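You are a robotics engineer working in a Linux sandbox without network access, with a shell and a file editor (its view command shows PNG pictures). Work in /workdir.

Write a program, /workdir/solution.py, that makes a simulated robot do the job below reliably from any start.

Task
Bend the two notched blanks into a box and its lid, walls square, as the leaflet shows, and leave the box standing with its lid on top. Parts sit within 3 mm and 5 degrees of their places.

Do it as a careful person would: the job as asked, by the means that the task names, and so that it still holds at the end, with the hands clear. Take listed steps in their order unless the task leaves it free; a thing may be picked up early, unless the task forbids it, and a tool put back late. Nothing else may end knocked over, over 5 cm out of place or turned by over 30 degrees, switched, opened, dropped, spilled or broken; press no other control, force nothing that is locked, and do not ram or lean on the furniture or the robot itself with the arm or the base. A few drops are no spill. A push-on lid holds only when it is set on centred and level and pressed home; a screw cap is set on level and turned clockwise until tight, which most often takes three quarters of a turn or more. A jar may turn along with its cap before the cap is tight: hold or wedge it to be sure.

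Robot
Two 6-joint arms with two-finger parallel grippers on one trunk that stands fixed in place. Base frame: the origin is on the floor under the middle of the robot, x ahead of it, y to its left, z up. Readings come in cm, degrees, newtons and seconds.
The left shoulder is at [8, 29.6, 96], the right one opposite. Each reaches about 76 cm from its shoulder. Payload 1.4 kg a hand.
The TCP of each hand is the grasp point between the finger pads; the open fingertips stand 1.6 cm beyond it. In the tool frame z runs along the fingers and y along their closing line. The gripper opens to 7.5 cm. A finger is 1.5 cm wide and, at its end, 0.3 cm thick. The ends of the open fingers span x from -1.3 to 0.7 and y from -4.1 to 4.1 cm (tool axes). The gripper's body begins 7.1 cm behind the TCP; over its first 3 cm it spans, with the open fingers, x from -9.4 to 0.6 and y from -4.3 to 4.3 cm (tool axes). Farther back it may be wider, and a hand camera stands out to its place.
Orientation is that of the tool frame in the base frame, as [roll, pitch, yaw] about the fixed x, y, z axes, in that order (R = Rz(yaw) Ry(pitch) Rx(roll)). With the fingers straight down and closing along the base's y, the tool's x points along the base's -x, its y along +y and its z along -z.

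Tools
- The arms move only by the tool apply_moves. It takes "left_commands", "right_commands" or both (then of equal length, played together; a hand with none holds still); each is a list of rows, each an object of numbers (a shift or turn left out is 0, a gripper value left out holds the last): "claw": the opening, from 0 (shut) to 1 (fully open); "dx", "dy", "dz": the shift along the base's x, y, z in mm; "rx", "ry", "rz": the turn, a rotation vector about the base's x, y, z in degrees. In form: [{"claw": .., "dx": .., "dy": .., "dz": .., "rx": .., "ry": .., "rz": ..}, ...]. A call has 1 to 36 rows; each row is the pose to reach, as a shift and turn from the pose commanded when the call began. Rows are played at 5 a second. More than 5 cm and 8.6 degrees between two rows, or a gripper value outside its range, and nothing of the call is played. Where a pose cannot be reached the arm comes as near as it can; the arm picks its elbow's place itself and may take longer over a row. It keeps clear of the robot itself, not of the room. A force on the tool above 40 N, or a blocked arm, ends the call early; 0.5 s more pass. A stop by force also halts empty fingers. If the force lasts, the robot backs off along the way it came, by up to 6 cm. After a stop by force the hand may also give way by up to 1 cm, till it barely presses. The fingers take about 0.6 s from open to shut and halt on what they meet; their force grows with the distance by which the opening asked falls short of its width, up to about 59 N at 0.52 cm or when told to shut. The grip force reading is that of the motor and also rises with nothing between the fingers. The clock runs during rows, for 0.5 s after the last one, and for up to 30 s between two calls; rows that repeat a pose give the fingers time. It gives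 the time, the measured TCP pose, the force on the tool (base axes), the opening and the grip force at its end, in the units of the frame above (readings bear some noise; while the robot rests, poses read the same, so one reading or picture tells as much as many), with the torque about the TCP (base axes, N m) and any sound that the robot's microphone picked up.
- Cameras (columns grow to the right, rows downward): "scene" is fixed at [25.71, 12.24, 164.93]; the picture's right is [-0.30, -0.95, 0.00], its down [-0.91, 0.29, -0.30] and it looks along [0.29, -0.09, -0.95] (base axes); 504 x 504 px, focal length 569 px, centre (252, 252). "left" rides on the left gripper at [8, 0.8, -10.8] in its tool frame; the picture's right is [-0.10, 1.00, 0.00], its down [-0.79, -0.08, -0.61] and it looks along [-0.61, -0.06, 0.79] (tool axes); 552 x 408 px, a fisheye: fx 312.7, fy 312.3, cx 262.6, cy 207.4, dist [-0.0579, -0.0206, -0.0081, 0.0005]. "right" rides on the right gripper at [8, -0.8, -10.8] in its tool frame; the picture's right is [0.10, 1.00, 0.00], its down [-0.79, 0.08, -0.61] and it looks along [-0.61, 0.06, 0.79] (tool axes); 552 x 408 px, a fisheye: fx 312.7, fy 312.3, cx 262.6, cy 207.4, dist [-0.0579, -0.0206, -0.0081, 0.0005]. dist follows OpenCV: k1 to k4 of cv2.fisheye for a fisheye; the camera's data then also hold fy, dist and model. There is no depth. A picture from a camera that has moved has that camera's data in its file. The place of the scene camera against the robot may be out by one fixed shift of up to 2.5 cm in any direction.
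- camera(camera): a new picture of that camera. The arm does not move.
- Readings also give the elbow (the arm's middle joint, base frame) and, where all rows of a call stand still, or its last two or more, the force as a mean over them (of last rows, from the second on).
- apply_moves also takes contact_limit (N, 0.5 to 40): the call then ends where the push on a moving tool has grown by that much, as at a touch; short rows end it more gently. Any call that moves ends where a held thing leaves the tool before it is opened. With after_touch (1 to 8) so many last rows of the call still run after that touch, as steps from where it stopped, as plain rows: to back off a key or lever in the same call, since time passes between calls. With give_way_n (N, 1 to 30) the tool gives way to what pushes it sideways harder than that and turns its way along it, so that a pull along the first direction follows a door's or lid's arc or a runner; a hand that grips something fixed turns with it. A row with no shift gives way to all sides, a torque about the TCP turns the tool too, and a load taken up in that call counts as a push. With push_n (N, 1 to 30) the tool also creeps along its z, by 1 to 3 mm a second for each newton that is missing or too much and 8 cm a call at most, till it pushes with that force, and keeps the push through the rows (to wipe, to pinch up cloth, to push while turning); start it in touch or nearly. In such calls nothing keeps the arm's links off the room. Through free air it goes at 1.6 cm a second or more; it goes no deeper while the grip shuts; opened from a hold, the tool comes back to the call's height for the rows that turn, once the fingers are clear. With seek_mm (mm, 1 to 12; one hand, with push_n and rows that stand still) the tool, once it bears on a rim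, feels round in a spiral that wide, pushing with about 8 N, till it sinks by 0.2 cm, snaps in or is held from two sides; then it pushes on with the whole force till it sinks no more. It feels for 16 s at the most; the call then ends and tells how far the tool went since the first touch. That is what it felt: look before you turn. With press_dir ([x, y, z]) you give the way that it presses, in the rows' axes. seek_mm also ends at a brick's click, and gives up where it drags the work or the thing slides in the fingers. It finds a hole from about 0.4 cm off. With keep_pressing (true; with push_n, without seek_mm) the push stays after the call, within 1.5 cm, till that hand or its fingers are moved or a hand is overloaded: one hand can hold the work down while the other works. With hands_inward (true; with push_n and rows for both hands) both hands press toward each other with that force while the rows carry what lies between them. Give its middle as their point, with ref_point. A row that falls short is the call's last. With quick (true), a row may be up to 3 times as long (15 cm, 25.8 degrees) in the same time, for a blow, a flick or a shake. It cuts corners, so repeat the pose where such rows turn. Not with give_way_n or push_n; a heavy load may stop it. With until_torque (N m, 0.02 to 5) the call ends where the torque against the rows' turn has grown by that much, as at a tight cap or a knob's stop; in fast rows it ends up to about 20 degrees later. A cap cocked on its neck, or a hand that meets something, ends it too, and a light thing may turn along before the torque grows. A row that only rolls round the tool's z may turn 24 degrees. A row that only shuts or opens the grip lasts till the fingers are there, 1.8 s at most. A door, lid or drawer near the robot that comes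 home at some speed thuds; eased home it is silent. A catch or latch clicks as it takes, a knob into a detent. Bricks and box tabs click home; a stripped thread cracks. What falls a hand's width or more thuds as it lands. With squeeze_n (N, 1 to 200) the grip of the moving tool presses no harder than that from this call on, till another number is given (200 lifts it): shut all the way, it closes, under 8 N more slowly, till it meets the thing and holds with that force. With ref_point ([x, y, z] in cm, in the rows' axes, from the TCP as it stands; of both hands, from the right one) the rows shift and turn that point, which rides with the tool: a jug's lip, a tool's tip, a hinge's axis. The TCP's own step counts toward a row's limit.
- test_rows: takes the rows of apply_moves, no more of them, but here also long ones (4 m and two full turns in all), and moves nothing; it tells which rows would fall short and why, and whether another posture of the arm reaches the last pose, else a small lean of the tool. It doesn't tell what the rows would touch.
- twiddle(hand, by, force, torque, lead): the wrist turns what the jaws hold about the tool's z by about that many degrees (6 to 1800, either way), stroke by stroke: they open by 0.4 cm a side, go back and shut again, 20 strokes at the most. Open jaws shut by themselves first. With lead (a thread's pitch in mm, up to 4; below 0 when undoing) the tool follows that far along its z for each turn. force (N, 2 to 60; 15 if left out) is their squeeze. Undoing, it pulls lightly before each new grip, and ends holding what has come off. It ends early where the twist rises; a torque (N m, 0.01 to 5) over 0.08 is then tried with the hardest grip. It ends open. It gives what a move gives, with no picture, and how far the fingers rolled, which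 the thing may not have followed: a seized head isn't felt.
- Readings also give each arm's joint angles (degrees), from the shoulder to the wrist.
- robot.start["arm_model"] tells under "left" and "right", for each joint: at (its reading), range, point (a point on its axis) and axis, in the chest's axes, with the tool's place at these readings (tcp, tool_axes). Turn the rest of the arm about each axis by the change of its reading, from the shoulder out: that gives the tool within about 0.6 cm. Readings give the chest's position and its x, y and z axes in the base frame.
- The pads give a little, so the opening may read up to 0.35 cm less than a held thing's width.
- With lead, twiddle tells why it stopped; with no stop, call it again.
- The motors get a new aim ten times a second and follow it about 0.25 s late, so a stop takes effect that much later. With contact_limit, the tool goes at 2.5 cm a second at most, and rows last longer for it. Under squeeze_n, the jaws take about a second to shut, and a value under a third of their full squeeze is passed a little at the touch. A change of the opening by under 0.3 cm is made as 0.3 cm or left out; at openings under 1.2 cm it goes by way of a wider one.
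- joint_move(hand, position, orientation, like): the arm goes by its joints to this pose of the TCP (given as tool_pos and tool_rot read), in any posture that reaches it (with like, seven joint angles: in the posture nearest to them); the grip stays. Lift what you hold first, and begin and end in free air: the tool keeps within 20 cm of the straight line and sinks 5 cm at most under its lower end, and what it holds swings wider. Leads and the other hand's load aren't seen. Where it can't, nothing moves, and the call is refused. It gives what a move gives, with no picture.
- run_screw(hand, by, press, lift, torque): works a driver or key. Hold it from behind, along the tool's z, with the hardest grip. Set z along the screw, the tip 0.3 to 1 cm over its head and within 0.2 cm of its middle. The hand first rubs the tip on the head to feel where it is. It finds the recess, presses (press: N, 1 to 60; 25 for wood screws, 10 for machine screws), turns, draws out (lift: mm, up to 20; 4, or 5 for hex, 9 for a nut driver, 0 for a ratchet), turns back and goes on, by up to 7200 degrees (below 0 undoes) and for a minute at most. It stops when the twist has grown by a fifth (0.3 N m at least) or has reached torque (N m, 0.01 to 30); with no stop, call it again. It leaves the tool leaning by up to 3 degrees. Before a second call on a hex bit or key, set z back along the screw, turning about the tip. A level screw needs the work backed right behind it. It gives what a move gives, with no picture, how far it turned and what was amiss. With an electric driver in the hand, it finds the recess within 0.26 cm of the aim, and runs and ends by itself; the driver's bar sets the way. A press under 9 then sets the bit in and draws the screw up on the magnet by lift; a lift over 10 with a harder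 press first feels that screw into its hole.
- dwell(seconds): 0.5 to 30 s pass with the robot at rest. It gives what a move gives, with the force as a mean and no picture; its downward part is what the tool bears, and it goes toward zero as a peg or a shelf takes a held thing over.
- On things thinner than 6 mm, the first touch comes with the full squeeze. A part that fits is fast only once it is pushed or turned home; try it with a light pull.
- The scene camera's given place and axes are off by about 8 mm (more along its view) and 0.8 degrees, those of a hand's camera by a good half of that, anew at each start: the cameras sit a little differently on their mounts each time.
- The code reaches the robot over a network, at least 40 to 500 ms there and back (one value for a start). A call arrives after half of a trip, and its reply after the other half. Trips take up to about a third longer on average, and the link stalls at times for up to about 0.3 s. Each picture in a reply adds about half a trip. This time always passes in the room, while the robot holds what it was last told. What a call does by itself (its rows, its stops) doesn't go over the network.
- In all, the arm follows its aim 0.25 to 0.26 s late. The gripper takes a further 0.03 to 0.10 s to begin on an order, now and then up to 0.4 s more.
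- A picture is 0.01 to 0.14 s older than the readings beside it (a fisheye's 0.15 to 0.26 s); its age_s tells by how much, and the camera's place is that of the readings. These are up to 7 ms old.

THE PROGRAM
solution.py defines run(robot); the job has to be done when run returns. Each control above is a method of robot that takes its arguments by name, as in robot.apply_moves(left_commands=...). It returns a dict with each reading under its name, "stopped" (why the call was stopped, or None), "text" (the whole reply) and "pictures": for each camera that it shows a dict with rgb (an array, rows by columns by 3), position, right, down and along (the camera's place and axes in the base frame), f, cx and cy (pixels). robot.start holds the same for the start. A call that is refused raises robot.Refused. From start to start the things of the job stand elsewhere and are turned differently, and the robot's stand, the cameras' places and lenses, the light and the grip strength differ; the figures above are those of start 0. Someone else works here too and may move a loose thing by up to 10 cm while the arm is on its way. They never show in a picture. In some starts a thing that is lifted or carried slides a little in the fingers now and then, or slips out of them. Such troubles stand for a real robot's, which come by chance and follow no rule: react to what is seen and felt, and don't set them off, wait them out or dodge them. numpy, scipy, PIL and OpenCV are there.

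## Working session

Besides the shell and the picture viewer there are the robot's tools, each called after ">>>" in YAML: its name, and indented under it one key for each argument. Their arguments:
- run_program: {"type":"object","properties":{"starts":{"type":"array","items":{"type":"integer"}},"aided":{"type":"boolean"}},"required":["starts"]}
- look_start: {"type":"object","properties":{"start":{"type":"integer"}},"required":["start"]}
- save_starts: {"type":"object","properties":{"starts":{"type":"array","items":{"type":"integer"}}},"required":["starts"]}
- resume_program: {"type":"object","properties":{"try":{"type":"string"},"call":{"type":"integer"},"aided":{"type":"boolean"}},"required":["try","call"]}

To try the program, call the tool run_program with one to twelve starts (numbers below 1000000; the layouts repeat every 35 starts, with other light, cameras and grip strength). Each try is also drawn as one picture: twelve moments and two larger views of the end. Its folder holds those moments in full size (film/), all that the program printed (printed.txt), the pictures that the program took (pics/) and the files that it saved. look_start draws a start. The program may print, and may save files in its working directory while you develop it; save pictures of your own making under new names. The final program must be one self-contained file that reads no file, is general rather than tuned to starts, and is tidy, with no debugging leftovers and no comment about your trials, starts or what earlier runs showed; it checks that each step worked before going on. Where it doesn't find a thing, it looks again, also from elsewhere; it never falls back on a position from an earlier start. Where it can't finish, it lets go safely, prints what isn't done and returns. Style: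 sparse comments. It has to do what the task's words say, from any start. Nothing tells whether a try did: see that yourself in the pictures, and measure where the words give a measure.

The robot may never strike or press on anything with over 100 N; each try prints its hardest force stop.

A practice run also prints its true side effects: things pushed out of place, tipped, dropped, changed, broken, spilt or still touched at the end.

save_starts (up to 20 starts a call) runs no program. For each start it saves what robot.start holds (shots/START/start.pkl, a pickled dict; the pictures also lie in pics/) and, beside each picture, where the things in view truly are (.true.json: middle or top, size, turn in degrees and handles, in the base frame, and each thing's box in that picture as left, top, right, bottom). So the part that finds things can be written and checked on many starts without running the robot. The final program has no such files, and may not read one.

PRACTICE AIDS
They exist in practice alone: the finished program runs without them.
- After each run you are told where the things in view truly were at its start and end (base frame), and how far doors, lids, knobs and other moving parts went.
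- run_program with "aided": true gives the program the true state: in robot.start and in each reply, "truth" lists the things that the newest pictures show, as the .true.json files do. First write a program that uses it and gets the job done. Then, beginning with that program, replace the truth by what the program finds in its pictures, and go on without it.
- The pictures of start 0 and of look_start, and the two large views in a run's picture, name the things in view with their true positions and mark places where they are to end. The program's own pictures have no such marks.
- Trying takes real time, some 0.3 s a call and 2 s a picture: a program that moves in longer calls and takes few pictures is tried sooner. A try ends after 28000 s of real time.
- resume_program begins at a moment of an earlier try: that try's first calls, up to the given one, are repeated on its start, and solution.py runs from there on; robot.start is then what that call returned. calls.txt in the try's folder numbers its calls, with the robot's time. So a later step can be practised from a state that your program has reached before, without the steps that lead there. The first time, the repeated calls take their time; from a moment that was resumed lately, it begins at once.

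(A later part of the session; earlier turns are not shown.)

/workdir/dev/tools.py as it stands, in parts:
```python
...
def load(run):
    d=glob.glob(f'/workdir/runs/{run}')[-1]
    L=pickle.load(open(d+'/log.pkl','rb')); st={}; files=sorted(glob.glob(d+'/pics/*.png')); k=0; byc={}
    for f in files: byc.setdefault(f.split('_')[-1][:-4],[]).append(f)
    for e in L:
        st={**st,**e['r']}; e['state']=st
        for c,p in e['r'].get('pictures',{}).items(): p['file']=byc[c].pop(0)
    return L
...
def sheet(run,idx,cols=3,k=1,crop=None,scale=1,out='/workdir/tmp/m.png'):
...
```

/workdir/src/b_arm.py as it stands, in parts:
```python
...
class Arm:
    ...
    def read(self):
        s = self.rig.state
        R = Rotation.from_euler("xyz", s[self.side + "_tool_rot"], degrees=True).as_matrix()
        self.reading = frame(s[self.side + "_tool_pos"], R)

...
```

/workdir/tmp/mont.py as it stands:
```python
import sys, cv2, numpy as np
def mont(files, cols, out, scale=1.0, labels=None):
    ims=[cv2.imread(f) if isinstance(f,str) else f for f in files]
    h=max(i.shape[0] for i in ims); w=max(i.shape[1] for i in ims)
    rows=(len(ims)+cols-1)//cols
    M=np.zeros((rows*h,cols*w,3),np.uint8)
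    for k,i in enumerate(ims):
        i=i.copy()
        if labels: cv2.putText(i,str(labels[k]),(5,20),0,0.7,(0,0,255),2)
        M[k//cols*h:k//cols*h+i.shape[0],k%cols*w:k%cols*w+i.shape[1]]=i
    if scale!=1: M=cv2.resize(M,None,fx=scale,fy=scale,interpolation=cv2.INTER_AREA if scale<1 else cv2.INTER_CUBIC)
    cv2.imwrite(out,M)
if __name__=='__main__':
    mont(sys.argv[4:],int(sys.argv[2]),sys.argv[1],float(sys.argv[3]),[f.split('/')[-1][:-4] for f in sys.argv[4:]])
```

```bash
cd /workdir; cat src/f_plan.py
```

```text
# ---------------------------------------------------------------- planning

FINGER_EDGES = np.array([(x, s * y, z) for z in np.arange(1.55, -3.6, -0.25) for s in (-1, 1)
                         for x, y in ((FRONT, finger_outer(z) - 0.08), (finger_back(z), 0.15))])
PUSHED_TO = (90, 62, 90, 62)  # the jaws finish the long walls
Touch = namedtuple("Touch", "angle lever hold stray")


class Push:
    """One or many fingertip strokes on a flap. A row of `form` holds the tool's lean about x and y, its yaw,
    how far it turns with the flap, and the tip's place from the hinge and along it."""

    def __init__(self, tray, flap, form):
        self.tray, self.flap, self.form = tray, flap, form
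        self.bias, self.reached = np.zeros(3), tray.angles[flap]
        x, y, yaw, self.follow, self.radius, self.along = form.T
        self.R = (turn(x, y) @ turn(z=yaw) @ DOWN)[..., :3, :3]

    def axes(self, angle):
        way, face = (v[self.flap] for v in self.tray.axes(np.full(4, angle)))
        return np.stack([way, HINGE[self.flap % 2], face])

    def turned(self, angle):
        return rot(HINGE[self.flap] * (self.follow * angle)[..., None]) @ self.R

    def touch(self, r, u, h):
        """From the fingers' points in the flap's axes: the lowest height over the flap, the lever of
        that touch, and the foothold, which is how far the fingers can slide before they slip off."""
        wall, span = self.tray.wall, self.tray.span[self.flap]
        h = np.where((r > -0.15) & (r < wall + 0.1) & (np.abs(u) < span + 0.1), h, 9)
        lever = np.take_along_axis(r, (h + 0.09 * r).argmin(-1)[..., None], -1)[..., 0]
        hold = np.where(h < h.min(-1, keepdims=True) + 0.2, np.minimum(wall - r, span - np.abs(u)), -1).max(-1)
        return h.min(-1), np.maximum(lever, 0.3 * wall), hold

    def contact(self, angle):
        r, u, h = np.moveaxis(self.axes(angle) @ self.turned(angle) @ (FINGER_EDGES - TIP_MIDDLE).T, -2, 0)
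        return self.touch(r + self.radius[..., None], u + self.along[..., None], h)

    def pose(self, angle):
        place = np.stack([self.radius, self.along, SHEET / 2 - self.contact(angle)[0]], -1) + self.bias
        tip = self.tray.reach[self.flap] * OUTWARD[self.flap] + place @ self.axes(angle)
        return self.tray.pose @ frame(tip, self.turned(angle)) @ frame(-TIP_MIDDLE)

    def normal(self, angle):
        return self.tray.pose[:3, :3] @ self.axes(min(angle, 90))[2]

    def needed(self, angle):
        return self.force_at(self.contact(angle)[1])

    def force_at(self, lever):
        return 100 * self.tray.torque[self.flap] / lever

    def progress(self, T):
        """The flap's angle under a tool at T, its lever and foothold, and how far the tip has strayed."""
        P = apply(inv(self.tray.pose) @ T, np.vstack([FINGER_EDGES, TIP_MIDDLE])) - self.tray.reach[self.flap] * OUTWARD[self.flap]
        polar = P @ OUTWARD[self.flap] - 1j * P[:, 2]
        on = (abs(polar) > 0.6) & (abs(polar) < self.tray.wall + 0.2) & (abs(P @ HINGE[self.flap]) < self.tray.span[self.flap] + 0.2)
        angle = max(np.degrees(np.angle(polar[on]).max(initial=-1)), self.reached - 5)
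        r, u, h = self.axes(angle) @ P.T
        height, lever, hold = self.touch(r, u, h)
        return Touch(angle, lever, hold if height < 0.4 else -1, vec(r[-1] - self.radius, u[-1] - self.along, 0))


def rate_pushes(world, arm, push):
    """The cost of each stroke, and the arm's spheres along it."""
    tray, flap = push.tray, push.flap
    others, costs, bodies = sheet_solids(tray, flap) + [block_solid(tray)], [], []
    for angle in np.linspace(0, PUSHED_TO[flap], 3):
        T, force, axes = push.pose(angle), np.minimum(push.needed(angle), 60), push.axes(angle) @ tray.pose[:3, :3].T
        q, room = arm.solve(T)
        lead, K = arm.yielding(q, -force[:, None] * axes[2]), axes @ arm.stiffness(q) @ axes.T
        room = np.minimum(room, np.minimum(q + lead - arm.limits[:, 0], arm.limits[:, 1] - q - lead).min(-1))
        spheres = arm_spheres(arm, q, 0)
        cost = (norm(lead) / 22) ** 2 + 4 * lack(room - 2, 10) + 6 * lack(world.room(spheres, tray) - 0.3, 1.8)
        cost += 2 * lack(distance(spheres[0][:, 6:FINGERS.stop], others).min(1) + 0.1, 0.5)
        cost += (K[:, :2, 2] / K[:, 2:, 2]) ** 2 @ vec(3, 1.5) * (1.3 - angle / 90)  # a wrong force makes the tip slide
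        _, lever, hold = push.contact(angle)
        costs.append(cost + (force / 17) ** 2 + 0.9 * (tray.wall / lever) ** 2 + 12 * lack(hold, 0.35 + 0.2 * tray.wall))
        bodies.append(spheres[0])
    cost = (np.max(costs, 0) + np.mean(costs, 0)) / 2 + 0.3 * (push.along / 3) ** 2
    return cost, np.stack(bodies, 1), spheres[1]


def plan_pushes(world, arm, tray, flap):
    """Good strokes for each of five places along the flap, by random search and refinement."""
    rng, count = np.random.default_rng(1), 8000
    lean = 68 * rng.random(count) ** 0.6 * np.exp(2j * np.pi * rng.random(count))
    places = np.linspace(-1, 1, 5) * min(tray.span[flap] - 1, 4.5)
    forms = np.c_[lean.real, lean.imag, rng.uniform(-180, 180, count), rng.uniform(-0.1, 0.8, count),
                  tray.wall - rng.uniform(0.1, 1, count), rng.choice(places, count)]
    kept = []
    for scale in (1, 0.6, 0.3):
        push = Push(tray, flap, forms)
        forms = forms[np.min([arm.solve(push.pose(a))[1] for a in (0, PUSHED_TO[flap])], 0) > 1]
        if len(forms):
            cost, bodies, radii = rate_pushes(world, arm, Push(tray, flap, forms))
            best = [k for place in places for k in [k for k in np.argsort(cost) if forms[k, 5] == place][:16]]
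            kept += [(cost[k], forms[k], bodies[k], radii) for k in best]
            forms = np.repeat(forms[best], 15, 0)
            forms = forms + scale * vec(7, 7, 14, 0.12, 0.12, 0) * rng.standard_normal(forms.shape)
    return sorted(kept, key=lambda row: row[0])


def plan_fold(world, tray, flaps):
    """A stroke for each hand, on opposite flaps and in line, so that the two hold the blank for each other."""
    best, (left, right) = (60,), world.rig.arms
    for a, b in (flaps, flaps[::-1]):
        theirs = plan_pushes(world, right, tray, b)
        for cost, form, body, radii in plan_pushes(world, left, tray, a):
            some = [row for row in theirs if row[1][5] == form[5] and cost + row[0] < best[0]]
            if some:
                bodies = np.stack([row[2] for row in some])
                free = np.min([apart((bodies[:, k], radii), (body[k], radii)) for k in range(3)], 0)
                total = cost + np.array([row[0] for row in some]) + 5 * lack(free - 0.6, 2.5)
                if total.min() < best[0]:
                    best = (total.min(), {left: Push(tray, a, form), right: Push(tray, b, some[total.argmin()][1])})
                    why = (float(cost), float(some[total.argmin()][0]), float(free[total.argmin()]))  # dev
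    if len(best) == 1:
        raise Trouble(f"no clear way to bend the walls of the {tray.name}")
    note('plan', tray.name, np.array(why).round(1), *[f"{p.flap} {p.form.round(1).tolist()} N {p.needed(0):.0f}/{p.needed(PUSHED_TO[p.flap]):.0f} h {p.contact(0)[2]:.1f}/{p.contact(PUSHED_TO[p.flap])[2]:.1f}" for p in best[1].values()])  # dev
    return best[1]


def rate_poses(world, arm, T, touched, limit=40):
    """The cost of poses of the open hand, by the joints' room and the arm's distance from things."""
    q, room = arm.solve(T)
    cost = 4 * lack(room - 2, 20)
    some = cost < limit
    cost[some] += 6 * lack(world.room(arm_spheres(arm, q[some], 7.5), touched) - 0.3, 1.8)
    return cost


def grips_on(tray, from_rim, depth, places=(-3, -1.5, 0, 1.5, 3)):
    """Grips across the long walls, in the tray's frame, and what each costs by itself."""
    x, lean, way = (v.ravel() for v in np.meshgrid(places, np.arange(-40, 41, 8), (0, 180)))
    face = shift(z=-tray.wall) @ turn(x=180) if from_rim else np.eye(4)
    return face @ shift(x, 0, -depth) @ turn(y=lean) @ turn(z=way) @ DOWN @ frame(-TIP_MIDDLE), (lean / 35) ** 2 + (x / 4) ** 2


def rate_visits(world, arm, tray, poses, grips):
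    """The cost of coming down to each grip at each pose of the tray."""
    T = np.reshape(poses, (-1, 1, 4, 4)) @ grips
    return np.maximum(rate_poses(world, arm, T, tray), 4 * lack(arm.solve(shift(z=tray.wall + 2.5) @ T)[1] - 2, 20))


def cheapest(costs, what):
    if not np.size(costs) or np.min(costs) > 30:
        raise Trouble(f"no clear way to {what}")
    note('  cheapest', what, float(np.min(costs)))  # dev
    return np.unravel_index(np.argmin(costs), np.shape(costs))


def plan_squeeze(world, tray):
    grips, cost = grips_on(tray, False, min(tray.wall - 0.25, 2.7), np.arange(-5, 5.1))
    i, _, k = cheapest([cost + rate_visits(world, arm, tray, tray.pose, grips) for arm in world.rig.arms], f"grip the {tray.name}")
    return world.rig.arms[i], grips[k]


def rate_carrying(world, tray, goals):
    """The cost, by arm, goal and grip, of moving the tray with the same side up; and the grips."""
    if tray.holder is not None:
        grips = inv(tray.seat)[None]
        return [rate_visits(world, arm, tray, goals, grips) + 99 * (arm is not tray.holder) for arm in world.rig.arms], grips
    grips, cost = grips_on(tray, tray.rim_up, tray.grip_depth, (-2, 0, 2))
    return [cost + rate_visits(world, arm, tray, tray.pose, grips) + rate_visits(world, arm, tray, goals, grips) for arm in world.rig.arms], grips


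def free_spots(world, tray, rim_up):
    """Poses in which the tray could stand on the bench, with their costs."""
    x, y, yaw = (v.ravel() for v in np.meshgrid(np.arange(22, 60, 2.0), np.arange(-20, 42, 2.0), np.arange(-90, 90, 15)))
    spots = shift(x, y, world.bench + SHEET / 2 + (0 if rim_up else tray.wall)) @ turn(z=yaw) @ turn(x=180 * rim_up)
    cost = 6 * lack(world.margin(apply(spots, tray.hull()[::4])).min(-1) - 1.5, 5) + ((x - 38) / 25) ** 2 + ((y - 8) / 25) ** 2
    chosen = []
    for k in np.argsort(cost)[:3000]:
        if cost[k] < 8 and len(chosen) < 40 and all(np.hypot(x[k] - x[j], y[k] - y[j]) + abs(yaw[k] - yaw[j]) / 8 > 5 for j in chosen):
            chosen.append(k)
    return np.concatenate([spots[chosen], spots[chosen] @ turn(z=180)]), np.tile(cost[chosen], 2)


def lid_seat(box_pose, box):
    return box_pose @ turn(x=180) @ shift(z=box.wall + SHEET / 2)


def plan_turn(world, tray):
    """How one hand passes the tray to the other, which sets it down the other way up: the giver, its grip,
    the tray's pose at the meeting, the taker's grip, and the spot."""
    from_rim = tray.rim_up if tray.holder is None else tray.held_by_rim
    spots, spot_cost = free_spots(world, tray, not from_rim)
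    if tray is world.box and len(spots):
        covering = np.min(rate_carrying(world, world.lid, lid_seat(spots, tray))[0], (0, 2))
        spot_cost = spot_cost + np.tile(np.minimum(covering.reshape(2, -1).min(0), 10), 2)
    cheapest(spot_cost, f"set the {tray.name} down")
    gives, give_cost = grips_on(tray, from_rim, tray.grip_depth) if tray.holder is None else (inv(tray.seat)[None], np.zeros(1))
    takes, take_cost = grips_on(tray, not from_rim, tray.grip_depth)
    rng, plans, costs = np.random.default_rng(2), [], []
    for giver in [tray.holder] if tray.holder else world.rig.arms:
        taker = world.rig.other(giver)
        picking = give_cost + (0 if tray.holder else rate_visits(world, giver, tray, tray.pose, gives)[0])
        setting = take_cost + spot_cost[:, None] + rate_visits(world, taker, tray, spots, takes)
        g, t = (rng.choice(len(c), 60000, p=np.exp(c.min() - c) / np.exp(c.min() - c).sum()) for c in (picking / 1.5, setting.min(0) / 1.5))
        meet = frame(rng.uniform((26, -10, world.bench + 9), (46, 20, world.bench + 24), (60000, 3)), Rotation.random(60000, rng).as_matrix())
        for scale in (1, 0.5, 0.25):
            poses = meet @ gives[g], meet @ takes[t], meet @ takes[t] @ shift(z=-6)
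            cost = picking[g] + setting.min(0)[t] + (meet[:, 2, 3] - world.bench) / 8
            cost += 2 * lack(np.maximum(world.margin(meet[:, :3, 3] * (1, 1, 0) + UP * world.bench), 0), 8)
            cost += sum(4 * lack(arm.solve(T)[1] - 2, 25) for arm, T in zip((giver, taker, taker), poses))
            some = np.argsort(cost)[:400]
            mine, theirs = (arm_spheres(arm, arm.solve(T[some])[0], 7.5) for arm, T in zip((giver, taker), poses))
            gap = np.array([apart((a, mine[1]), (b, theirs[1])) for a, b in zip(mine[0], theirs[0])])
            cost = cost[some] + 8 * lack(gap - 0.8, 1.8) + sum(4 * lack(world.room(s, carried=tray) - 1, 3) for s in (mine, theirs))
            best = some[np.argsort(cost)[:40]]
            plans.append((giver, gives[g[best[0]]], meet[best[0]], takes[t[best[0]]], spots[setting[:, t[best[0]]].argmin()]))
            costs.append(cost.min())
            g, t = np.repeat(g[best], 60), np.repeat(t[best], 60)
            meet = nudge(np.repeat(meet[best], 60, 0), scale * vec(12, 12, 12, 3, 3, 3) * rng.standard_normal((2400, 6)))
    return plans[cheapest(costs, f"turn the {tray.name} over")[0]]
```

```bash
cd /workdir; cat src/g_job.py
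```

```text
# ---------------------------------------------------------------- the job

# The lid's way onto the box: its roll, pitch and yaw, and its low corner's offset and depth below the rim.
ENTRY = ((12, 5, 1.5, 0.5, 0.5, 0.65), (12, 5, 1.5, -0.6, 0.4, 0.65), (12, 0, 1, -0.9, 0.2, 0.7), (12, 0, 0, -1, -0.6, 0.7), (0, 0, 0, -1, -1.1, 0.9))


class Job:
    def __init__(self, robot):
        self.rig = Rig(robot)
        self.world = World(self.rig)
        self.left, self.right = self.rig.arms
        self.box, self.lid = self.world.trays

    def rest_pose(self, arm):
        return shift(30, arm.sign * 36, 95) @ turn(y=-12) @ DOWN

    def travel(self, arm, T, gap=None):
        """Moves through free air to T, by the shortest of a few routes that keeps clear."""
        world, other = self.world, self.rig.other(arm)
        theirs, start, width = arm_spheres(other, other.joints, other.gap), arm.pose, max(arm.gap, gap or 0)
        load = world.load(arm)
        if arm.solve(T)[1] < 0:
            raise Trouble(f"the {arm.side} hand cannot reach")

        def raised(T, height):
            back = unit(vec(*arm.points[0][:2], 0) - T[:3, 3] * vec(1, 1, 0))
            poses = [shift(*(UP * height + back * height * part)) @ T for part in (0.3, 0.7, 1.2)]
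            return next((P for P in poses if arm.solve(P)[1] > 4), poses[0])

        def joints(stops):
            qs = [arm.solve(P)[0] for P in [start] + stops]
            return np.vstack([np.linspace(a, b, int(np.abs(b - a).max() / 4) + 3)[1:] for a, b in zip(qs, qs[1:])])

        rest, best = self.rest_pose(arm), None
        routes = [[T]] + [[raised(start, a), raised(T, b), T] for a, b in ((2, 2), (5, 2), (2, 5), (5, 5), (9, 9))]
        routes += [[raised(start, h), rest, raised(T, h), T] for h in (3, 7)]
        for k, stops in enumerate(routes):
            q = joints(stops)
            spheres = arm_spheres(arm, q, width, load)
            free = np.minimum(world.room(spheres, carried=load), apart(spheres, theirs))
            ends = np.minimum(free[0] + 0.3 * norm(spheres[0][:, 0] - spheres[0][0, 0]), free[-1] + 0.3 * norm(spheres[0][:, 0] - spheres[0][-1, 0]))
            cost = 0.1 * k + 10 * np.maximum(np.minimum(ends - 0.2, 2.2) - free, 0).max() + 100 * (min(arm.solve(P)[1] for P in stops) < 1)
            if best is None or cost < best[0]:
                best = (cost, q, k, free.min())
        if best[0] > 3: note('  travel', arm.side, float(best[0]), best[2], float(best[3]))  # dev
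        done = self.rig.move({arm: arm.aims(arm.chain(best[1])[0])}, gap=gap)
        if done and arm.adrift:
            arm.anchor()
        self.check_grip(arm)
        if not done:
            raise Trouble(f"the {arm.side} arm was stopped on its way")

    def park(self, *arms):
        for arm in arms:
            if arm.adrift or norm(between(arm.pose, self.rest_pose(arm))) > 6:
                self.travel(arm, self.rest_pose(arm))

    def calibrate(self):
        """Finds each hand camera's true place on its gripper from the fingers in its picture."""
        mounts = {arm: [] for arm in self.rig.arms}
        for x, y, z, lean in ((33, 28, 93, 10), (36, 24, 89, 10), (31, 20, 88, 20), (39, 30, 88, 0), (34, 33, 88, 15)):
            todo = [arm for arm in mounts if len(mounts[arm]) < 2]
            if not todo:
                break
            self.rig.move({arm: [shift(x, arm.sign * y, z) @ turn(y=-lean) @ DOWN] for arm in todo}, step=3, gap=7.5)
            for arm in todo:
                view = self.world.picture(arm.side)
                arm.given_mount = inv(arm.reading) @ view.pose
                mount = find_mount(view, arm.given_mount, arm.gap)
                if mount is not None:
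                    mounts[arm].append(between(arm.given_mount, mount))
        for arm, found in mounts.items():
            if not found:
                raise Trouble(f"the {arm.side} camera does not see its fingers")
            note('mount', *found)  # dev
            arm.mount = nudge(arm.given_mount, np.mean(found, 0))

    def survey(self):
        world, taken = self.world, []
        for x, y, z, yaw in ((35, 17, 93, 0), (38, 14, 90, 25), (33, 24, 95, 30), (40, 20, 95, -20)):
            self.rig.move({arm: [shift(x, 4 + arm.sign * y, z) @ turn(z=-arm.sign * yaw) @ turn(y=-12) @ DOWN] for arm in self.rig.arms}, step=3, gap=0)
            views = {arm: world.view(arm) for arm in self.rig.arms}
            for tray, arms in ((self.box, self.rig.arms), (self.lid, self.rig.arms[::-1])):
                for arm in arms:
                    if tray.pose is None:
                        world.find(arm, views[arm], tray)
                    else:
                        world.observe(arm, views[arm], tray)
            for arm in self.rig.arms:
                views[arm].pose = arm.pose @ arm.mount
                if world.known and world.baulk is None:
                    world.find_baulk(views[arm])
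            taken += views.values()
            if len(world.known) == 2 and world.baulk is not None and yaw:
                return world.find_room(taken)
        raise Trouble("the two blanks and the timber behind them were not found")

    def hover(self, tray, poses_of, gap=0.0, away=UP):
        """Brings the hands to just short of the poses that `poses_of` gives for the tray, and looks."""
        world = self.world
        for _ in range(4):
            goals = {arm: frame(away * min(1.2 + 2 * world.doubt(arm, tray), 5)) @ T for arm, T in poses_of().items()}
            for arm, T in goals.items():
                self.travel(arm, T, gap)
            ahead = {arm: between(arm.pose, T)[3:] for arm, T in poses_of().items()}
            world.loosen(tray, yaw=0.3, xy=0.05)
            if not any([world.look(arm, tray) for arm in goals]):
                break
            if all(norm(between(arm.pose, T)[3:] - ahead[arm]) < 0.4 for arm, T in poses_of().items()):
                return
        raise Trouble(f"lost sight of the {tray.name}")

    def press(self, pushes, angles, forces=None, away=0.0, rows=3):
        """Aims each fingertip at its flap's angle, with a force that leans a little toward the hinge."""
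        aims = {}
        for arm, push in pushes.items():
            force = -forces[arm] * push.normal(angles[arm] + 5) if forces else None
            aims[arm] = [arm.aims(frame(away * push.normal(angles[arm])) @ push.pose(angles[arm]), force)]
        return self.rig.move(aims, rows=rows)

    def follow(self, tray, pushes):
        """Looks while the hands press, and tells how each one touches its flap."""
        world = self.world
        world.loosen(tray, yaw=0.5, xy=0.1)
        for arm, push in pushes.items():
            world.swing(tray, push.flap, push.progress(arm.pose).angle, 8)
            world.unsettle(arm)
        for arm in pushes:
            world.look(arm, tray)
        touches = {arm: push.progress(arm.pose) for arm, push in pushes.items()}
        for arm, t in touches.items(): note('   ', arm.side[0], 'at', float(t.angle), 'r', float(t.lever), 'hold', float(t.hold), t.stray[:2].round(1), 'F', (pushes[arm].axes(t.angle) @ (arm.force @ tray.pose[:3, :3])).round(), '|', told(tray) if arm is self.right else tray.angles.round())  # dev
        return touches

    def stroke(self, tray, pushes):
        """Bends two flaps on in steps, as long as both fingertips stay in place. Tells whether they got there."""
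        angle = {arm: tray.angles[push.flap] for arm, push in pushes.items()}
        force = {arm: min(0.6 * push.needed(angle[arm]), 20) for arm, push in pushes.items()}
        goal, end, torques, done = dict(angle), PUSHED_TO[pushes[self.left].flap], [], False
        for arm, push in pushes.items():
            start = frame(0.4 * push.normal(angle[arm])) @ push.pose(angle[arm])
            arm.slide(start)
            arm.settle(start)
        self.press(pushes, angle, away=-0.25)
        for step in range(20):
            if not self.press(pushes, goal, force, rows=3 if step else 5):
                break
            touches, strayed = self.follow(tray, pushes), False
            for arm, push in pushes.items():
                touch, normal = touches[arm], push.normal(touches[arm].angle)
                felt, needed = arm.force @ normal, push.force_at(touch.lever)
                if step and angle[arm] + 4 < touch.angle < 75:
                    torques.append(felt * touch.lever / 100)
                    tray.torque[push.flap % 2::2] = np.median(torques + [tray.torque[push.flap]])
                if touch.hold < 0.22 or needed > min(1.5 * push.needed(touch.angle), 36) or felt > 35:
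                    strayed, push.bias = True, np.clip(push.bias - 0.7 * touch.stray, -1, 1)
                lag = np.radians(goal[arm] - touch.angle) * touch.lever * (normal @ arm.stiffness(arm.joints) @ normal)
                force[arm] += min(np.clip(0.5 * lag, -3, 3) if step else 0.25 * force[arm], 1.5 * needed + 2 - felt, 33 - felt)
                angle[arm] = touch.angle
                if felt > 0.5 * needed:
                    push.reached = max(push.reached, touch.angle)
            done = min(angle.values()) > min(end - 6, 74)
            if done or strayed:
                break
            goal = {arm: max(min(min(angle.values()) + 14, end + 2), angle[arm]) for arm in pushes}
        if done and end == 90:
            angle = self.press_home(tray, pushes, force, touches)
            done = min(angle.values()) > 85
        self.press(pushes, angle, rows=5)
        self.press(pushes, angle, away=0.7)
        self.rig.move({arm: [shift(z=0.8 * tray.wall) @ arm.aim] for arm in pushes})
        for arm, push in pushes.items():
            self.world.swing(tray, push.flap, *((90, 1.5) if done and end == 90 else (angle[arm], 6)))
            self.world.unsettle(arm, fresh=True)
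        self.world.loosen(tray, yaw=2, xy=0.4)
        return done

    def press_home(self, tray, pushes, force, touches):
        """Presses both end walls against the block, with more than the force that bends them."""
        wanted = {arm: min(1.2 * push.force_at(touches[arm].lever) + 3, 21) for arm, push in pushes.items()}
        self.press(pushes, dict.fromkeys(pushes, 90), force, rows=4)
        for _ in range(6):
            short = {arm: wanted[arm] - arm.force @ push.normal(90) for arm, push in pushes.items()}
            note('    home', [round(float(v)) for v in wanted.values()], [round(float(v)) for v in short.values()], told(tray))  # dev
            if max(short.values()) < 0.5:
                break
            extra = {arm: arm.yielding(arm.joints, -np.clip(short[arm] + 1, 0, 3) * push.normal(93)) for arm, push in pushes.items()}
            if not self.rig.move({arm: [arm.chain(arm.solve(arm.aim)[0] + extra[arm])[0]] for arm in pushes}, rows=2):
                break
        return {arm: touch.angle for arm, touch in self.follow(tray, pushes).items()}

    def fold(self, tray, flaps):
        pushes = plan_fold(self.world, tray, flaps)
        self.park(*pushes)
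        for _ in range(6):
            self.hover(tray, lambda: {arm: push.pose(tray.angles[push.flap]) for arm, push in pushes.items()})
            done = self.stroke(tray, pushes)
            note('  bent', done, told(tray), tray.angles, tray.torque, [p.bias for p in pushes.values()])  # dev
            if done:
                return
        raise Trouble(f"the walls of the {tray.name} did not bend")

    def straddle(self, arm, tray, grip):
        """Brings the open jaws over the long walls."""
        away = -np.sign(grip[2, 2]) * tray.pose[:3, 2]
        self.hover(tray, lambda: {arm: frame(away * tray.grip_depth) @ tray.pose @ grip}, 7.5, away)
        before = frame(away * (tray.grip_depth + 0.5)) @ tray.pose @ grip
        arm.slide(before)
        arm.settle(before)
        if not arm.slide(tray.pose @ grip, 0.6) or between(arm.pose, tray.pose @ grip)[3:] @ away < -0.8:
            arm.slide(before)
            raise Trouble(f"the fingers met the {tray.name}")
        arm.settle(tray.pose @ grip, 0.12, 1)

    def withdraw(self, arm, tray):
        """Opens the jaws and backs out past the tray's walls."""
        arm.jaws(7.5, rows=3)
        way = tray.pose[:3, 2]
        arm.slide(frame(-np.sign(way @ arm.pose[:3, 2]) * way * (tray.wall + 1.5)) @ arm.pose)

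    def squeeze(self, tray):
        """Presses the long walls square between the jaws."""
        arm, grip = plan_squeeze(self.world, tray)
        self.park(self.rig.other(arm))
        self.straddle(arm, tray, grip)
        arm.jaws(0, rows=4)
        square = abs(arm.gap - 2 * tray.reach[LEFT]) < 0.2
        note('  squeezed', arm.gap, self.rig.state[arm.side + '_finger_force'], arm.force, told(tray))  # dev
        self.withdraw(arm, tray)
        self.world.loosen(tray, yaw=2, xy=0.3)
        for flap in (LEFT, RIGHT):
            self.world.swing(tray, flap, *((90, 1) if square else (tray.angles[flap], 12)))
        self.world.look(arm, tray)
        if not square:
            raise Trouble(f"the long walls of the {tray.name} are not square")

    # ---- carrying

    def check_grip(self, arm):
        tray = self.world.load(arm)
        if tray is not None and arm.gap < 2 * tray.reach[LEFT] - 0.8:
            self.world.hand_over(tray, None)
            raise Trouble(f"the {tray.name} slipped out of the {arm.side} hand")

    def see_grip(self, arm):
        """Measures how the tray sits in the fingers, where it may have slid."""
        tray, view = self.world.load(arm), self.world.view(arm)
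        for doubt in (1, 5):
            self.world.loosen(tray, 2 * doubt, 2 * doubt, 0.2 * doubt, 0.2 * doubt)
            if self.world.observe(arm, view, tray, 0.65):
                return
        raise Trouble(f"the {tray.name} is not seen in the {arm.side} hand")

    def grasp(self, arm, tray, grip):
        self.straddle(arm, tray, grip)
        arm.jaws(0, rows=3)
        note('  grasp', arm.gap, arm.force, told(tray))  # dev
        if abs(arm.gap - 2 * tray.reach[LEFT]) > 0.4:
            self.withdraw(arm, tray)
            raise Trouble(f"the {arm.side} hand missed the {tray.name}")
        self.world.hand_over(tray, arm)

    def pick(self, arm, tray, grip):
        self.park(self.rig.other(arm))
        self.grasp(arm, tray, grip)
        arm.slide(shift(z=tray.wall + 2) @ arm.pose, 0.6)
        self.check_grip(arm)
        self.see_grip(arm)
        note('  picked', told(tray))  # dev

    def holding_at(self, tray, T):
        """The pose of the hand that brings its tray to T."""
        return T @ inv(tray.seat)

    def lower(self, arm, T, beyond):
        """Goes down to T and on until something bears the load; returns how far above T that was."""
        arm.slide(T, 0.4)
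        for _ in range(int(beyond / 0.2)):
            if arm.reading[2, 3] - arm.aim[2, 3] > 0.4 and arm.force[2] > 5 or not self.rig.move({arm: [shift(z=-0.2) @ arm.aim]}):
                break
        note('  lowered', float(arm.reading[2, 3] - arm.aim[2, 3]), arm.force, between(T, arm.pose))  # dev
        self.check_grip(arm)
        return arm.pose[2, 3] - T[2, 3]

    def set_down(self, tray, spot):
        arm, world = tray.holder, self.world
        self.travel(arm, shift(z=2.5) @ self.holding_at(tray, spot))
        self.see_grip(arm)
        arm.settle(shift(z=1) @ self.holding_at(tray, spot), 0.15)
        self.lower(arm, self.holding_at(tray, spot), 1.6)
        world.hand_over(tray, None)
        world.place(tray, frame([*tray.pose[:2, 3], spot[2, 3]], spot[:3, :3]), 0.3, 3, 0.6, 0.3)
        self.withdraw(arm, tray)
        if not world.look(arm, tray):
            raise Trouble(f"the {tray.name} is not where it was set down")
        note('  set down', tray.pose[:3, 3], heading(tray.pose), told(tray))  # dev

    def turn_over(self, tray):
        giver, give, meet, take, spot = plan_turn(self.world, tray)
        taker = self.rig.other(giver)
        note('turn', giver.side, meet[:3, 3], spot[:3, 3], heading(spot))  # dev
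        if tray.holder is None:
            self.pick(giver, tray, give)
        self.park(taker)
        self.travel(giver, meet @ give)
        self.see_grip(giver)
        self.grasp(taker, tray, take)
        self.withdraw(giver, tray)
        self.park(giver)
        self.check_grip(taker)
        self.see_grip(taker)
        self.set_down(tray, spot)

    def cover(self):
        """Hooks one corner of the tilted lid over the box, and draws the box along while levelling the lid."""
        world, box, lid = self.world, self.box, self.lid
        ways = turn(z=vec(0, 180))
        costs, grips = rate_carrying(world, lid, lid_seat(box.pose, box) @ ways)
        i, way, k = cheapest(costs, "carry the lid to the box")
        arm = self.rig.arms[i]
        if lid.holder is None:
            self.pick(arm, lid, grips[k])
        self.park(self.rig.other(arm))
        sx, sy, _ = np.sign(apply(inv(lid.seat), arm.mount[:3, 3]))
        corner = vec(sx * lid.reach[FAR], sy * lid.reach[LEFT], -lid.wall)

        def hand(roll, pitch, yaw, x, y, depth):
            T = shift(corner[0] + sx * x, corner[1] + sy * y, -depth) @ turn(-sy * roll, sx * pitch, -sx * sy * yaw) @ frame(-corner)
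            return self.holding_at(lid, lid_seat(box.pose, box) @ ways[way] @ T)

        for x, y, height in ((-4, 4, 4), (-1.5, 1.5, 1.8), (0.5, 0.5, 0.8)):
            self.travel(arm, hand(12, 5, 1.5, x, y, -height))
            self.see_grip(arm)
            seen = world.look(arm, box)
            note('  over', seen, world.doubt(arm, box))  # dev
        for step in ENTRY:
            arm.slide(hand(*step), 0.4)
            arm.settle(hand(*step), 0.1, 2)
            note('  entry', between(hand(*step), arm.pose), arm.force.round(), told(lid)[16:], told(box)[16:])  # dev
            self.rig.robot.camera(camera=arm.side)  # dev
        short = self.lower(arm, hand(0, 0, 0, *ENTRY[-1][3:5], lid.wall), 1.2)
        note('  home', float(short), told(lid), told(box))  # dev
        world.hand_over(lid, None)
        self.withdraw(arm, lid)
        note('  left', told(lid), told(box))  # dev

    def run(self):
        self.calibrate()
        self.survey()
        for tray in (self.box, self.lid):
            note(tray.name, tray.pose[:3, 3], heading(tray.pose))  # dev
            self.fold(tray, (LEFT, RIGHT))
            self.squeeze(tray)
            self.fold(tray, (NEAR, FAR))
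        self.park(*self.rig.arms)
        self.survey()
        self.turn_over(self.box)
        self.cover()
        self.park(*self.rig.arms)


def run(robot):
    Job(robot).run()
```

```bash
cd /workdir; cat dev/build.sh dev/e9.py dev/show.sh dev/ed.py; cat dev/tools.py; ls dev; cat dev/log*.py 2>/dev/null
```

```text
#!/bin/bash
# usage: build.sh [experiment.py]
cd /workdir
if [ -n "$1" ]; then cat src/[a-y]*.py dev/devlog.py $1 > solution.py; else cat src/*.py dev/devlog.py > solution.py; fi
cat >> solution.py <<'F'
_run = run
def run(robot): devrun(robot, _run)
F
python3 -m py_compile solution.py
def run(robot):
    job=resumed(robot)
    job.rig.move({a:[shift(z=8)@a.aim] for a in job.rig.arms})
    job.rig.move({a:[shift(0,a.sign*10,0)@a.aim] for a in job.rig.arms})
    for a in job.rig.arms: a.anchor(); note(between(a.aim,a.reading),a.adrift)
    job.calibrate()
    for t in job.world.trays: t.angles[:]=90
    job.survey()
    job.turn_over(job.box); job.cover(); job.park(*job.rig.arms)
#!/bin/bash
# usage: show.sh [run] [grep -v pattern]
cd /workdir; r=${1:-$(ls runs | tail -1)}; [ "$r" = "-" ] && r=$(ls runs | tail -1)
grep -Ev "${2:-xxxx}" runs/$r/notes.txt | sed -E 's/ +/ /g; s/, /,/g; s/\.0\b//g; s/([0-9]\.[0-9])[0-9]\b/\1/g' | cut -c1-${3:-190}
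def sub(f,a,b):
    f='/workdir/src/'+f; s=open(f).read(); assert s.count(a)==1,(f,a,s.count(a)); open(f,'w').write(s.replace(a,b))
def cut(f,a,b,new):
    f='/workdir/src/'+f; s=open(f).read(); i=s.index(a); j=s.index(b,i) if b else len(s); open(f,'w').write(s[:i]+new+s[j:])
import sys, glob, pickle, os
sys.path[:0]=['/workdir/tmp','/workdir/dev']
from mont import mont
for f in sorted(glob.glob('/workdir/src/*.py')): exec(compile(open(f).read(),f,'exec'))
np.set_printoptions(precision=2, suppress=True, linewidth=170)
def note(*a): print(*a)
def keep(**k): pass
def load(run):
    d=glob.glob(f'/workdir/runs/{run}')[-1]
    L=pickle.load(open(d+'/log.pkl','rb')); st={}; files=sorted(glob.glob(d+'/pics/*.png')); k=0; byc={}
    for f in files: byc.setdefault(f.split('_')[-1][:-4],[]).append(f)
    for e in L:
        st={**st,**e['r']}; e['state']=st
        for c,p in e['r'].get('pictures',{}).items(): p['file']=byc[c].pop(0)
    return L
def pic(e,c=None):
    p=e['r']['pictures']; p=p[c] if c else list(p.values())[0]
    if 'rgb' not in p: p['rgb']=cv2.imread(p['file'])[...,::-1].copy()
    return p
def toolpose(st,h): return frame(st[h+'_tool_pos'],Rotation.from_euler('xyz',st[h+'_tool_rot'],degrees=True).as_matrix())
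def bgr(p,g=.75): return (255*(p['rgb'][...,::-1]/255.)**g).astype('u1').copy()
def draw(im,view,tray,T,angles,others=(),col=(0,0,255),k=1):
    for u in visible_edges(view,tray,T,angles,others)[2]: cv2.circle(im,tuple(np.round((u+.5)*k-.5).astype(int)),0 if k<2 else 1,col,-1)
BOX=lambda:Tray('box',14,5.4,3.6,4.4); LID=lambda:Tray('lid',14.4,5.8,2.2,3.0)
LAY=[((47.7,13.7,18),(46.8,-4.9,2)),((45.3,11.1,1),(51.1,-10,30)),((36.3,7.1,14),(37.3,-13,-11)),((44.8,20.7,-18),(45.1,-.2,-38)),((49.8,15.5,7),(48.3,2.9,2)),((48,10.5,-5),(52.3,-5.2,10)),((41.8,8,-15),(47.5,-4.6,-12)),((51.9,5.7,-17),(47.5,-13.7,2)),((47.1,12,-14),(47.8,-7.7,-14)),((48,22,26),(51.9,-1.2,12)),((53.5,1.7,23),(45.7,-14.2,0)),((41.5,-.4,-16),(42.9,-14.8,26)),((43.8,10.4,11),(45,-3,-10)),((43.6,16.8,3),(44.7,3.5,-37)),((47.8,14.6,-32),(45.9,-8.8,33)),((41.4,18.3,-36),(40.8,2.2,-3)),((44.5,.6,18),(44.5,-16,24)),((36.4,9.2,-21),(32.1,-11.8,-38)),((41.4,14.6,-21),(47.5,-.8,-19)),((43.5,17,-20),(42.6,-4.5,26)),
 ((51,24,-35),(53,0,30)),((52,23,35),(52,-17,35))]
def fake(lay,gap=2.5):
    class R: start=pickle.load(open('/workdir/shots/14/start.pkl','rb'))
    job=Job(R); w=job.world
    for t,p in zip(w.trays,lay): t.pose=shift(p[0],p[1],76+t.block_height)@turn(z=p[2]); pass
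    w.baulk=shift(max(t.pose[0,3]+11 for t in w.trays)+gap,0,76)
    for a in job.rig.arms: a.mount=a.given_mount=inv(a.reading)@View(R.start['pictures'][a.side]).pose
    return job
BAULK=[(63.0,2.5),(62.2,2.0),(51.5,1.5),(62.0,0.0),(66.4,-0.5),(69.4,0.0),(57.9,2.5),(68.4,-2.0),(65.8,-1.5),(62.2,0.0),(69.2,-1.0),(59.6,-0.5),(57.0,3.5),(62.5,0.5),(64,2.0),(58.2,-2.0),(63.2,3.0),(50,0.0),(58.7,-2.5),(56.6,-0.5),(66,0),(64,0)]
def layout(k):
    job=fake(LAY[k]); job.world.baulk=shift(BAULK[k][0],0,76)@turn(z=BAULK[k][1]); return job
def sheet(run,idx,cols=3,k=1,crop=None,scale=1,out='/workdir/tmp/m.png'):
    L=load(run) if isinstance(run,str) else run; ims=[]
    for i in idx:
        p=pic(L[i]); v=View(p); im=cv2.resize(bgr(p),None,fx=k,fy=k,interpolation=cv2.INTER_CUBIC)
        for K in L[i].get('keep',[]):
            v.pose=K['cam']; v.hidden=cv2.imdecode(K['hidden'],0); t=BOX() if K['name']=='box' else LID()
            draw(im,v,t,nudge(K['T'],K['x']),K['angles']+K['x'][6:],K['others'],k=k)
        if crop: im=im[crop[0]*k:crop[1]*k,crop[2]*k:crop[3]*k]
        ims.append(im)
    mont(ims,cols,out,scale,[str(i) for i in idx])
class Done(BaseException): pass
class Replay:
    """Feeds a logged run's replies back; raises Done after call `upto`."""
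    Refused=Exception
    def __init__(s,run,upto=10**9):
        s.L=load(run) if isinstance(run,str) else run; s.i=0; s.upto=upto; s.start=s.L[0]['r']
    def __getattr__(s,n):
        def f(**kw):
            s.i+=1
            if s.i>s.upto or s.i>=len(s.L): raise Done
            e=s.L[s.i]; assert e['name']==n,(s.i,e['name'],n)
            if e['r'].get('pictures'): pic(e)
            return e['r']
        return f
def replay(run,upto):
    """Runs that run's own solution.py up to a call; gives its globals and the frames' locals."""
    G={}; exec(compile(open(glob.glob(f'/workdir/runs/{run}')[-1]+'/solution.py').read(),'sol','exec'),G)
    try: G['_run'](G['Proxy'](Replay(run,upto)))
    except BaseException as e:
        tb=e.__traceback__; F={}
        while tb: F[tb.tb_frame.f_code.co_name]=tb.tb_frame.f_locals; tb=tb.tb_next
        if not isinstance(e,Done): print('ended by',repr(e))
        return G,F
build.sh
devlog.py
e1.py
e2.py
e3.py
e4.py
e5.py
e6.py
e7.py
e8.py
e9.py
ed.py
lib0.py
show.sh
tools.py
vis0.py
```

```bash
cd /workdir; cat dev/devlog.py; dev/show.sh 022_start14; ls runs/022_start14 runs/022_start14/pics; python3 - <<'E'
exec(open('/workdir/dev/tools.py').read())
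L=load('022*')
idx=[i for i,e in enumerate(L) if e['name']=='camera']
print(idx)
sheet(L,idx[-6:],3)
E
```

```text
# ---- development only
import pickle, traceback
np.set_printoptions(precision=2, suppress=True, linewidth=170)
LOG=[]; NOTES=[]
def note(*a):
    s=' '.join(f'{x:.2f}' if isinstance(x,float) else str(x) for x in a); NOTES.append(f'[{len(LOG)-1}] '+s)
def keep(**k): LOG[-1].setdefault('keep',[]).append(k)
def _strip(r): return {k:({c:{a:b for a,b in p.items() if a!='rgb'} for c,p in v.items()} if k=='pictures' else v) for k,v in r.items()}
class Proxy:
    def __init__(s,r): s._r=r; s.start=r.start; s.Refused=r.Refused; LOG.append(dict(name='start',kw={},r=_strip(r.start)))
    def __getattr__(s,n):
        def f(**kw):
            r=getattr(s._r,n)(**kw); LOG.append(dict(name=n,kw=kw,r=_strip(r)))
            if r.get('stopped'): note('STOPPED',r['stopped'][:150])
            for k in r:
                if 'out of reach' in k or 'sound' in k or 'hear' in k: note('!!',k,r[k])
            return r
        return f
def truth(name):
    for t in LOG[-1]['r'].get('truth',[]):
        if t['name']==name: return t
def flaps(w):
    return [ (truth(f'{a} {w} flap') or {}).get('now') for a in('first long','second long','first end','second end')]
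def devrun(robot,f):
    try: f(Proxy(robot))
    except Exception: NOTES.append(traceback.format_exc()); print(traceback.format_exc()[-150:])
    pickle.dump(LOG,open('log.pkl','wb')); open('notes.txt','w').write('\n'.join(NOTES)+'\n')
def told(tray):
    for e in LOG[::-1]:
        if 'truth' in e['r']: break
    T={t['name']:t for t in e['r'].get('truth',[])}
    if not T: return ''
    w=tray.name; b=T.get('wide box blank' if w=='box' else 'narrow lid blank',{}); k=T.get(w+' forming block',{})
    return ' '.join(str(v) for v in([T.get(f'{a} {w} flap',{}).get('now') for a in('first end','second long','second end','first long')],b.get('centre'),b.get('yaw'),b.get('tilt'),k.get('centre'))).replace(',','').replace('None','-')
def resumed(robot):
    job=Job(robot)
    for a in job.rig.arms:
        q=np.delete(robot.start[a.side+'_joint angles'],2)
        a.first=np.eye(4); a.first=inv(a.chain(q)[0])@a.reading
    return job
[3] [ 0.0 0.1 0.1 -0.0 0.0 -0.1] False
[4] [-0.3 -0.0 -0.4 -0. -0.0 0.0] False
[10] mount [-0.4 0.2 0.2 0.6 -0.3 0.9] [-0.3 0.3 0.2 0.6 -0.3 0.9 ]
[10] mount [ 0.0 0.0 -0.0 0.2 0.3 0.1] [-0.0 0.0 -0.0 0.2 0.3 0.2]
[13] see l box 0.9 300 chi 0 [0.7,1.4,-0,0,-0,-0] [90,90,90,90] [0.1,0.1,0.1,0.1]
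[13] see r box 0.9 265 chi 2 [-0.6,2,2.5,-1.9,0.2,0.2] [90,90,90,90] [0.1,0.1,0.1,0.1]
[13] see r lid 0.9 251 chi 4 [1,-0.8,-0.1,-0.1,0,0.1] [90,90,90,90] [0.1,0.1,0.1,0.1]
[13] see l lid 0.9 153 chi 12 [1,-0.6,-0.8,-0.2,0.1,-0.7] [90,90,90,90] [0.1,0.1,0.1,0.1]
[13] baulk 0.7 64.2 2.0
[16] see l box 0.7 177 chi 2 [0.1,0.3,0.3,-0.1,-0.1,0.1] [90,90,90,90] [0.1,0.1,0.1,0.1]
[16] see r box 0.9 262 chi 3 [-0.1,0.3,-0.1,-0.1,0.3,-0.1] [90,90,90,90] [0.1,0.1,0.1,0.1]
[16] see r lid 0.6 148 chi 1 [0,0,-0,-0,-0.1,0] [90,90,90,90] [0.1,0.1,0.1,0.1]
[16] see l lid 0.9 241 chi 1 [0.1,-0.2,-0.2,-0.1,0,0] [90,90,90,90] [0.1,0.1,0.1,0.1]
[16] cheapest set the box down 2.7
[16] cheapest turn the box over 7.2
[16] turn left [34.4 9.9 91.9] [40. 6. 75.9] 120.0
[19] see l box 0.9 115 chi 3 [-0,0.3,0,-0,-0.3,0.4] [90,90,90,90] [0.1,0.1,0.1,0.1]
[21] see l box 0.9 113 chi 0 [-0.1,0,-0,-0,-0,0] [90,90,90,90] [0.1,0.1,0.1,0.1]
[28] grasp 5.3 [ 0.7 -0.2 2.2] [- 91.1 90.9 90.7] [47.9 14.6 80.5] -32 180 [47.8 14.6 78.2]
[30] see l box 0.8 64 chi 20 [-6.2,-10.1,-0.4,0.2,-0.2,-0.8] [90,90,90,90] [0.1,0.1,0.1,0.1]
[30] picked [90.4 91.1 90.2 90.8] [47.2 15.1 83.9] -32 168 [47.8 14.6 78.2]
[32] see l box 0.5 65 chi 26 [0.2,10.9,-0.1,0.6,-0.6,-0.1] [90,90,90,90] [0.1,0.1,0.1,0.1]
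[32] see l box 0.5 104 chi 19 [24.9,-21.9,-11.6,-0.2,-2,-1.8] [90,90,90,90] [0.1,0.1,0.1,0.1]
Traceback (most recent call last):
 File "solution.py",line 1496,in devrun
 try: f(Proxy(robot))
 ~^^^^^^^^^^^^^^
 File "solution.py",line 1520,in run
 job.turn_over(job.box); job.cover(); job.park(*job.rig.arms)
 ~~~~~~~~~~~~~^^^^^^^^^
 File "solution.py",line 1412,in turn_over
 self.see_grip(giver)
 ~~~~~~~~~~~~~^^^^^^^
 File "solution.py",line 1358,in see_grip
 raise Trouble(f"the {tray.name} is not seen in the {arm.side} hand")
<run_path>.Trouble: the box is not seen in the left hand

runs/022_start14:
calls.txt
film
film.png
log.pkl
notes.txt
pics
printed.txt
solution.py

runs/022_start14/pics:
353_left.json
353_left.png
354_right.json
354_right.png
356_left.json
356_left.png
357_right.json
357_right.png
359_left.json
359_left.png
360_right.json
360_right.png
362_left.json
362_left.png
363_right.json
363_right.png
367_left.json
367_left.png
369_left.json
369_left.png
378_left.json
378_left.png
381_left.json
381_left.png
[6, 7, 9, 10, 12, 13, 15, 16, 19, 21, 30, 32]
```

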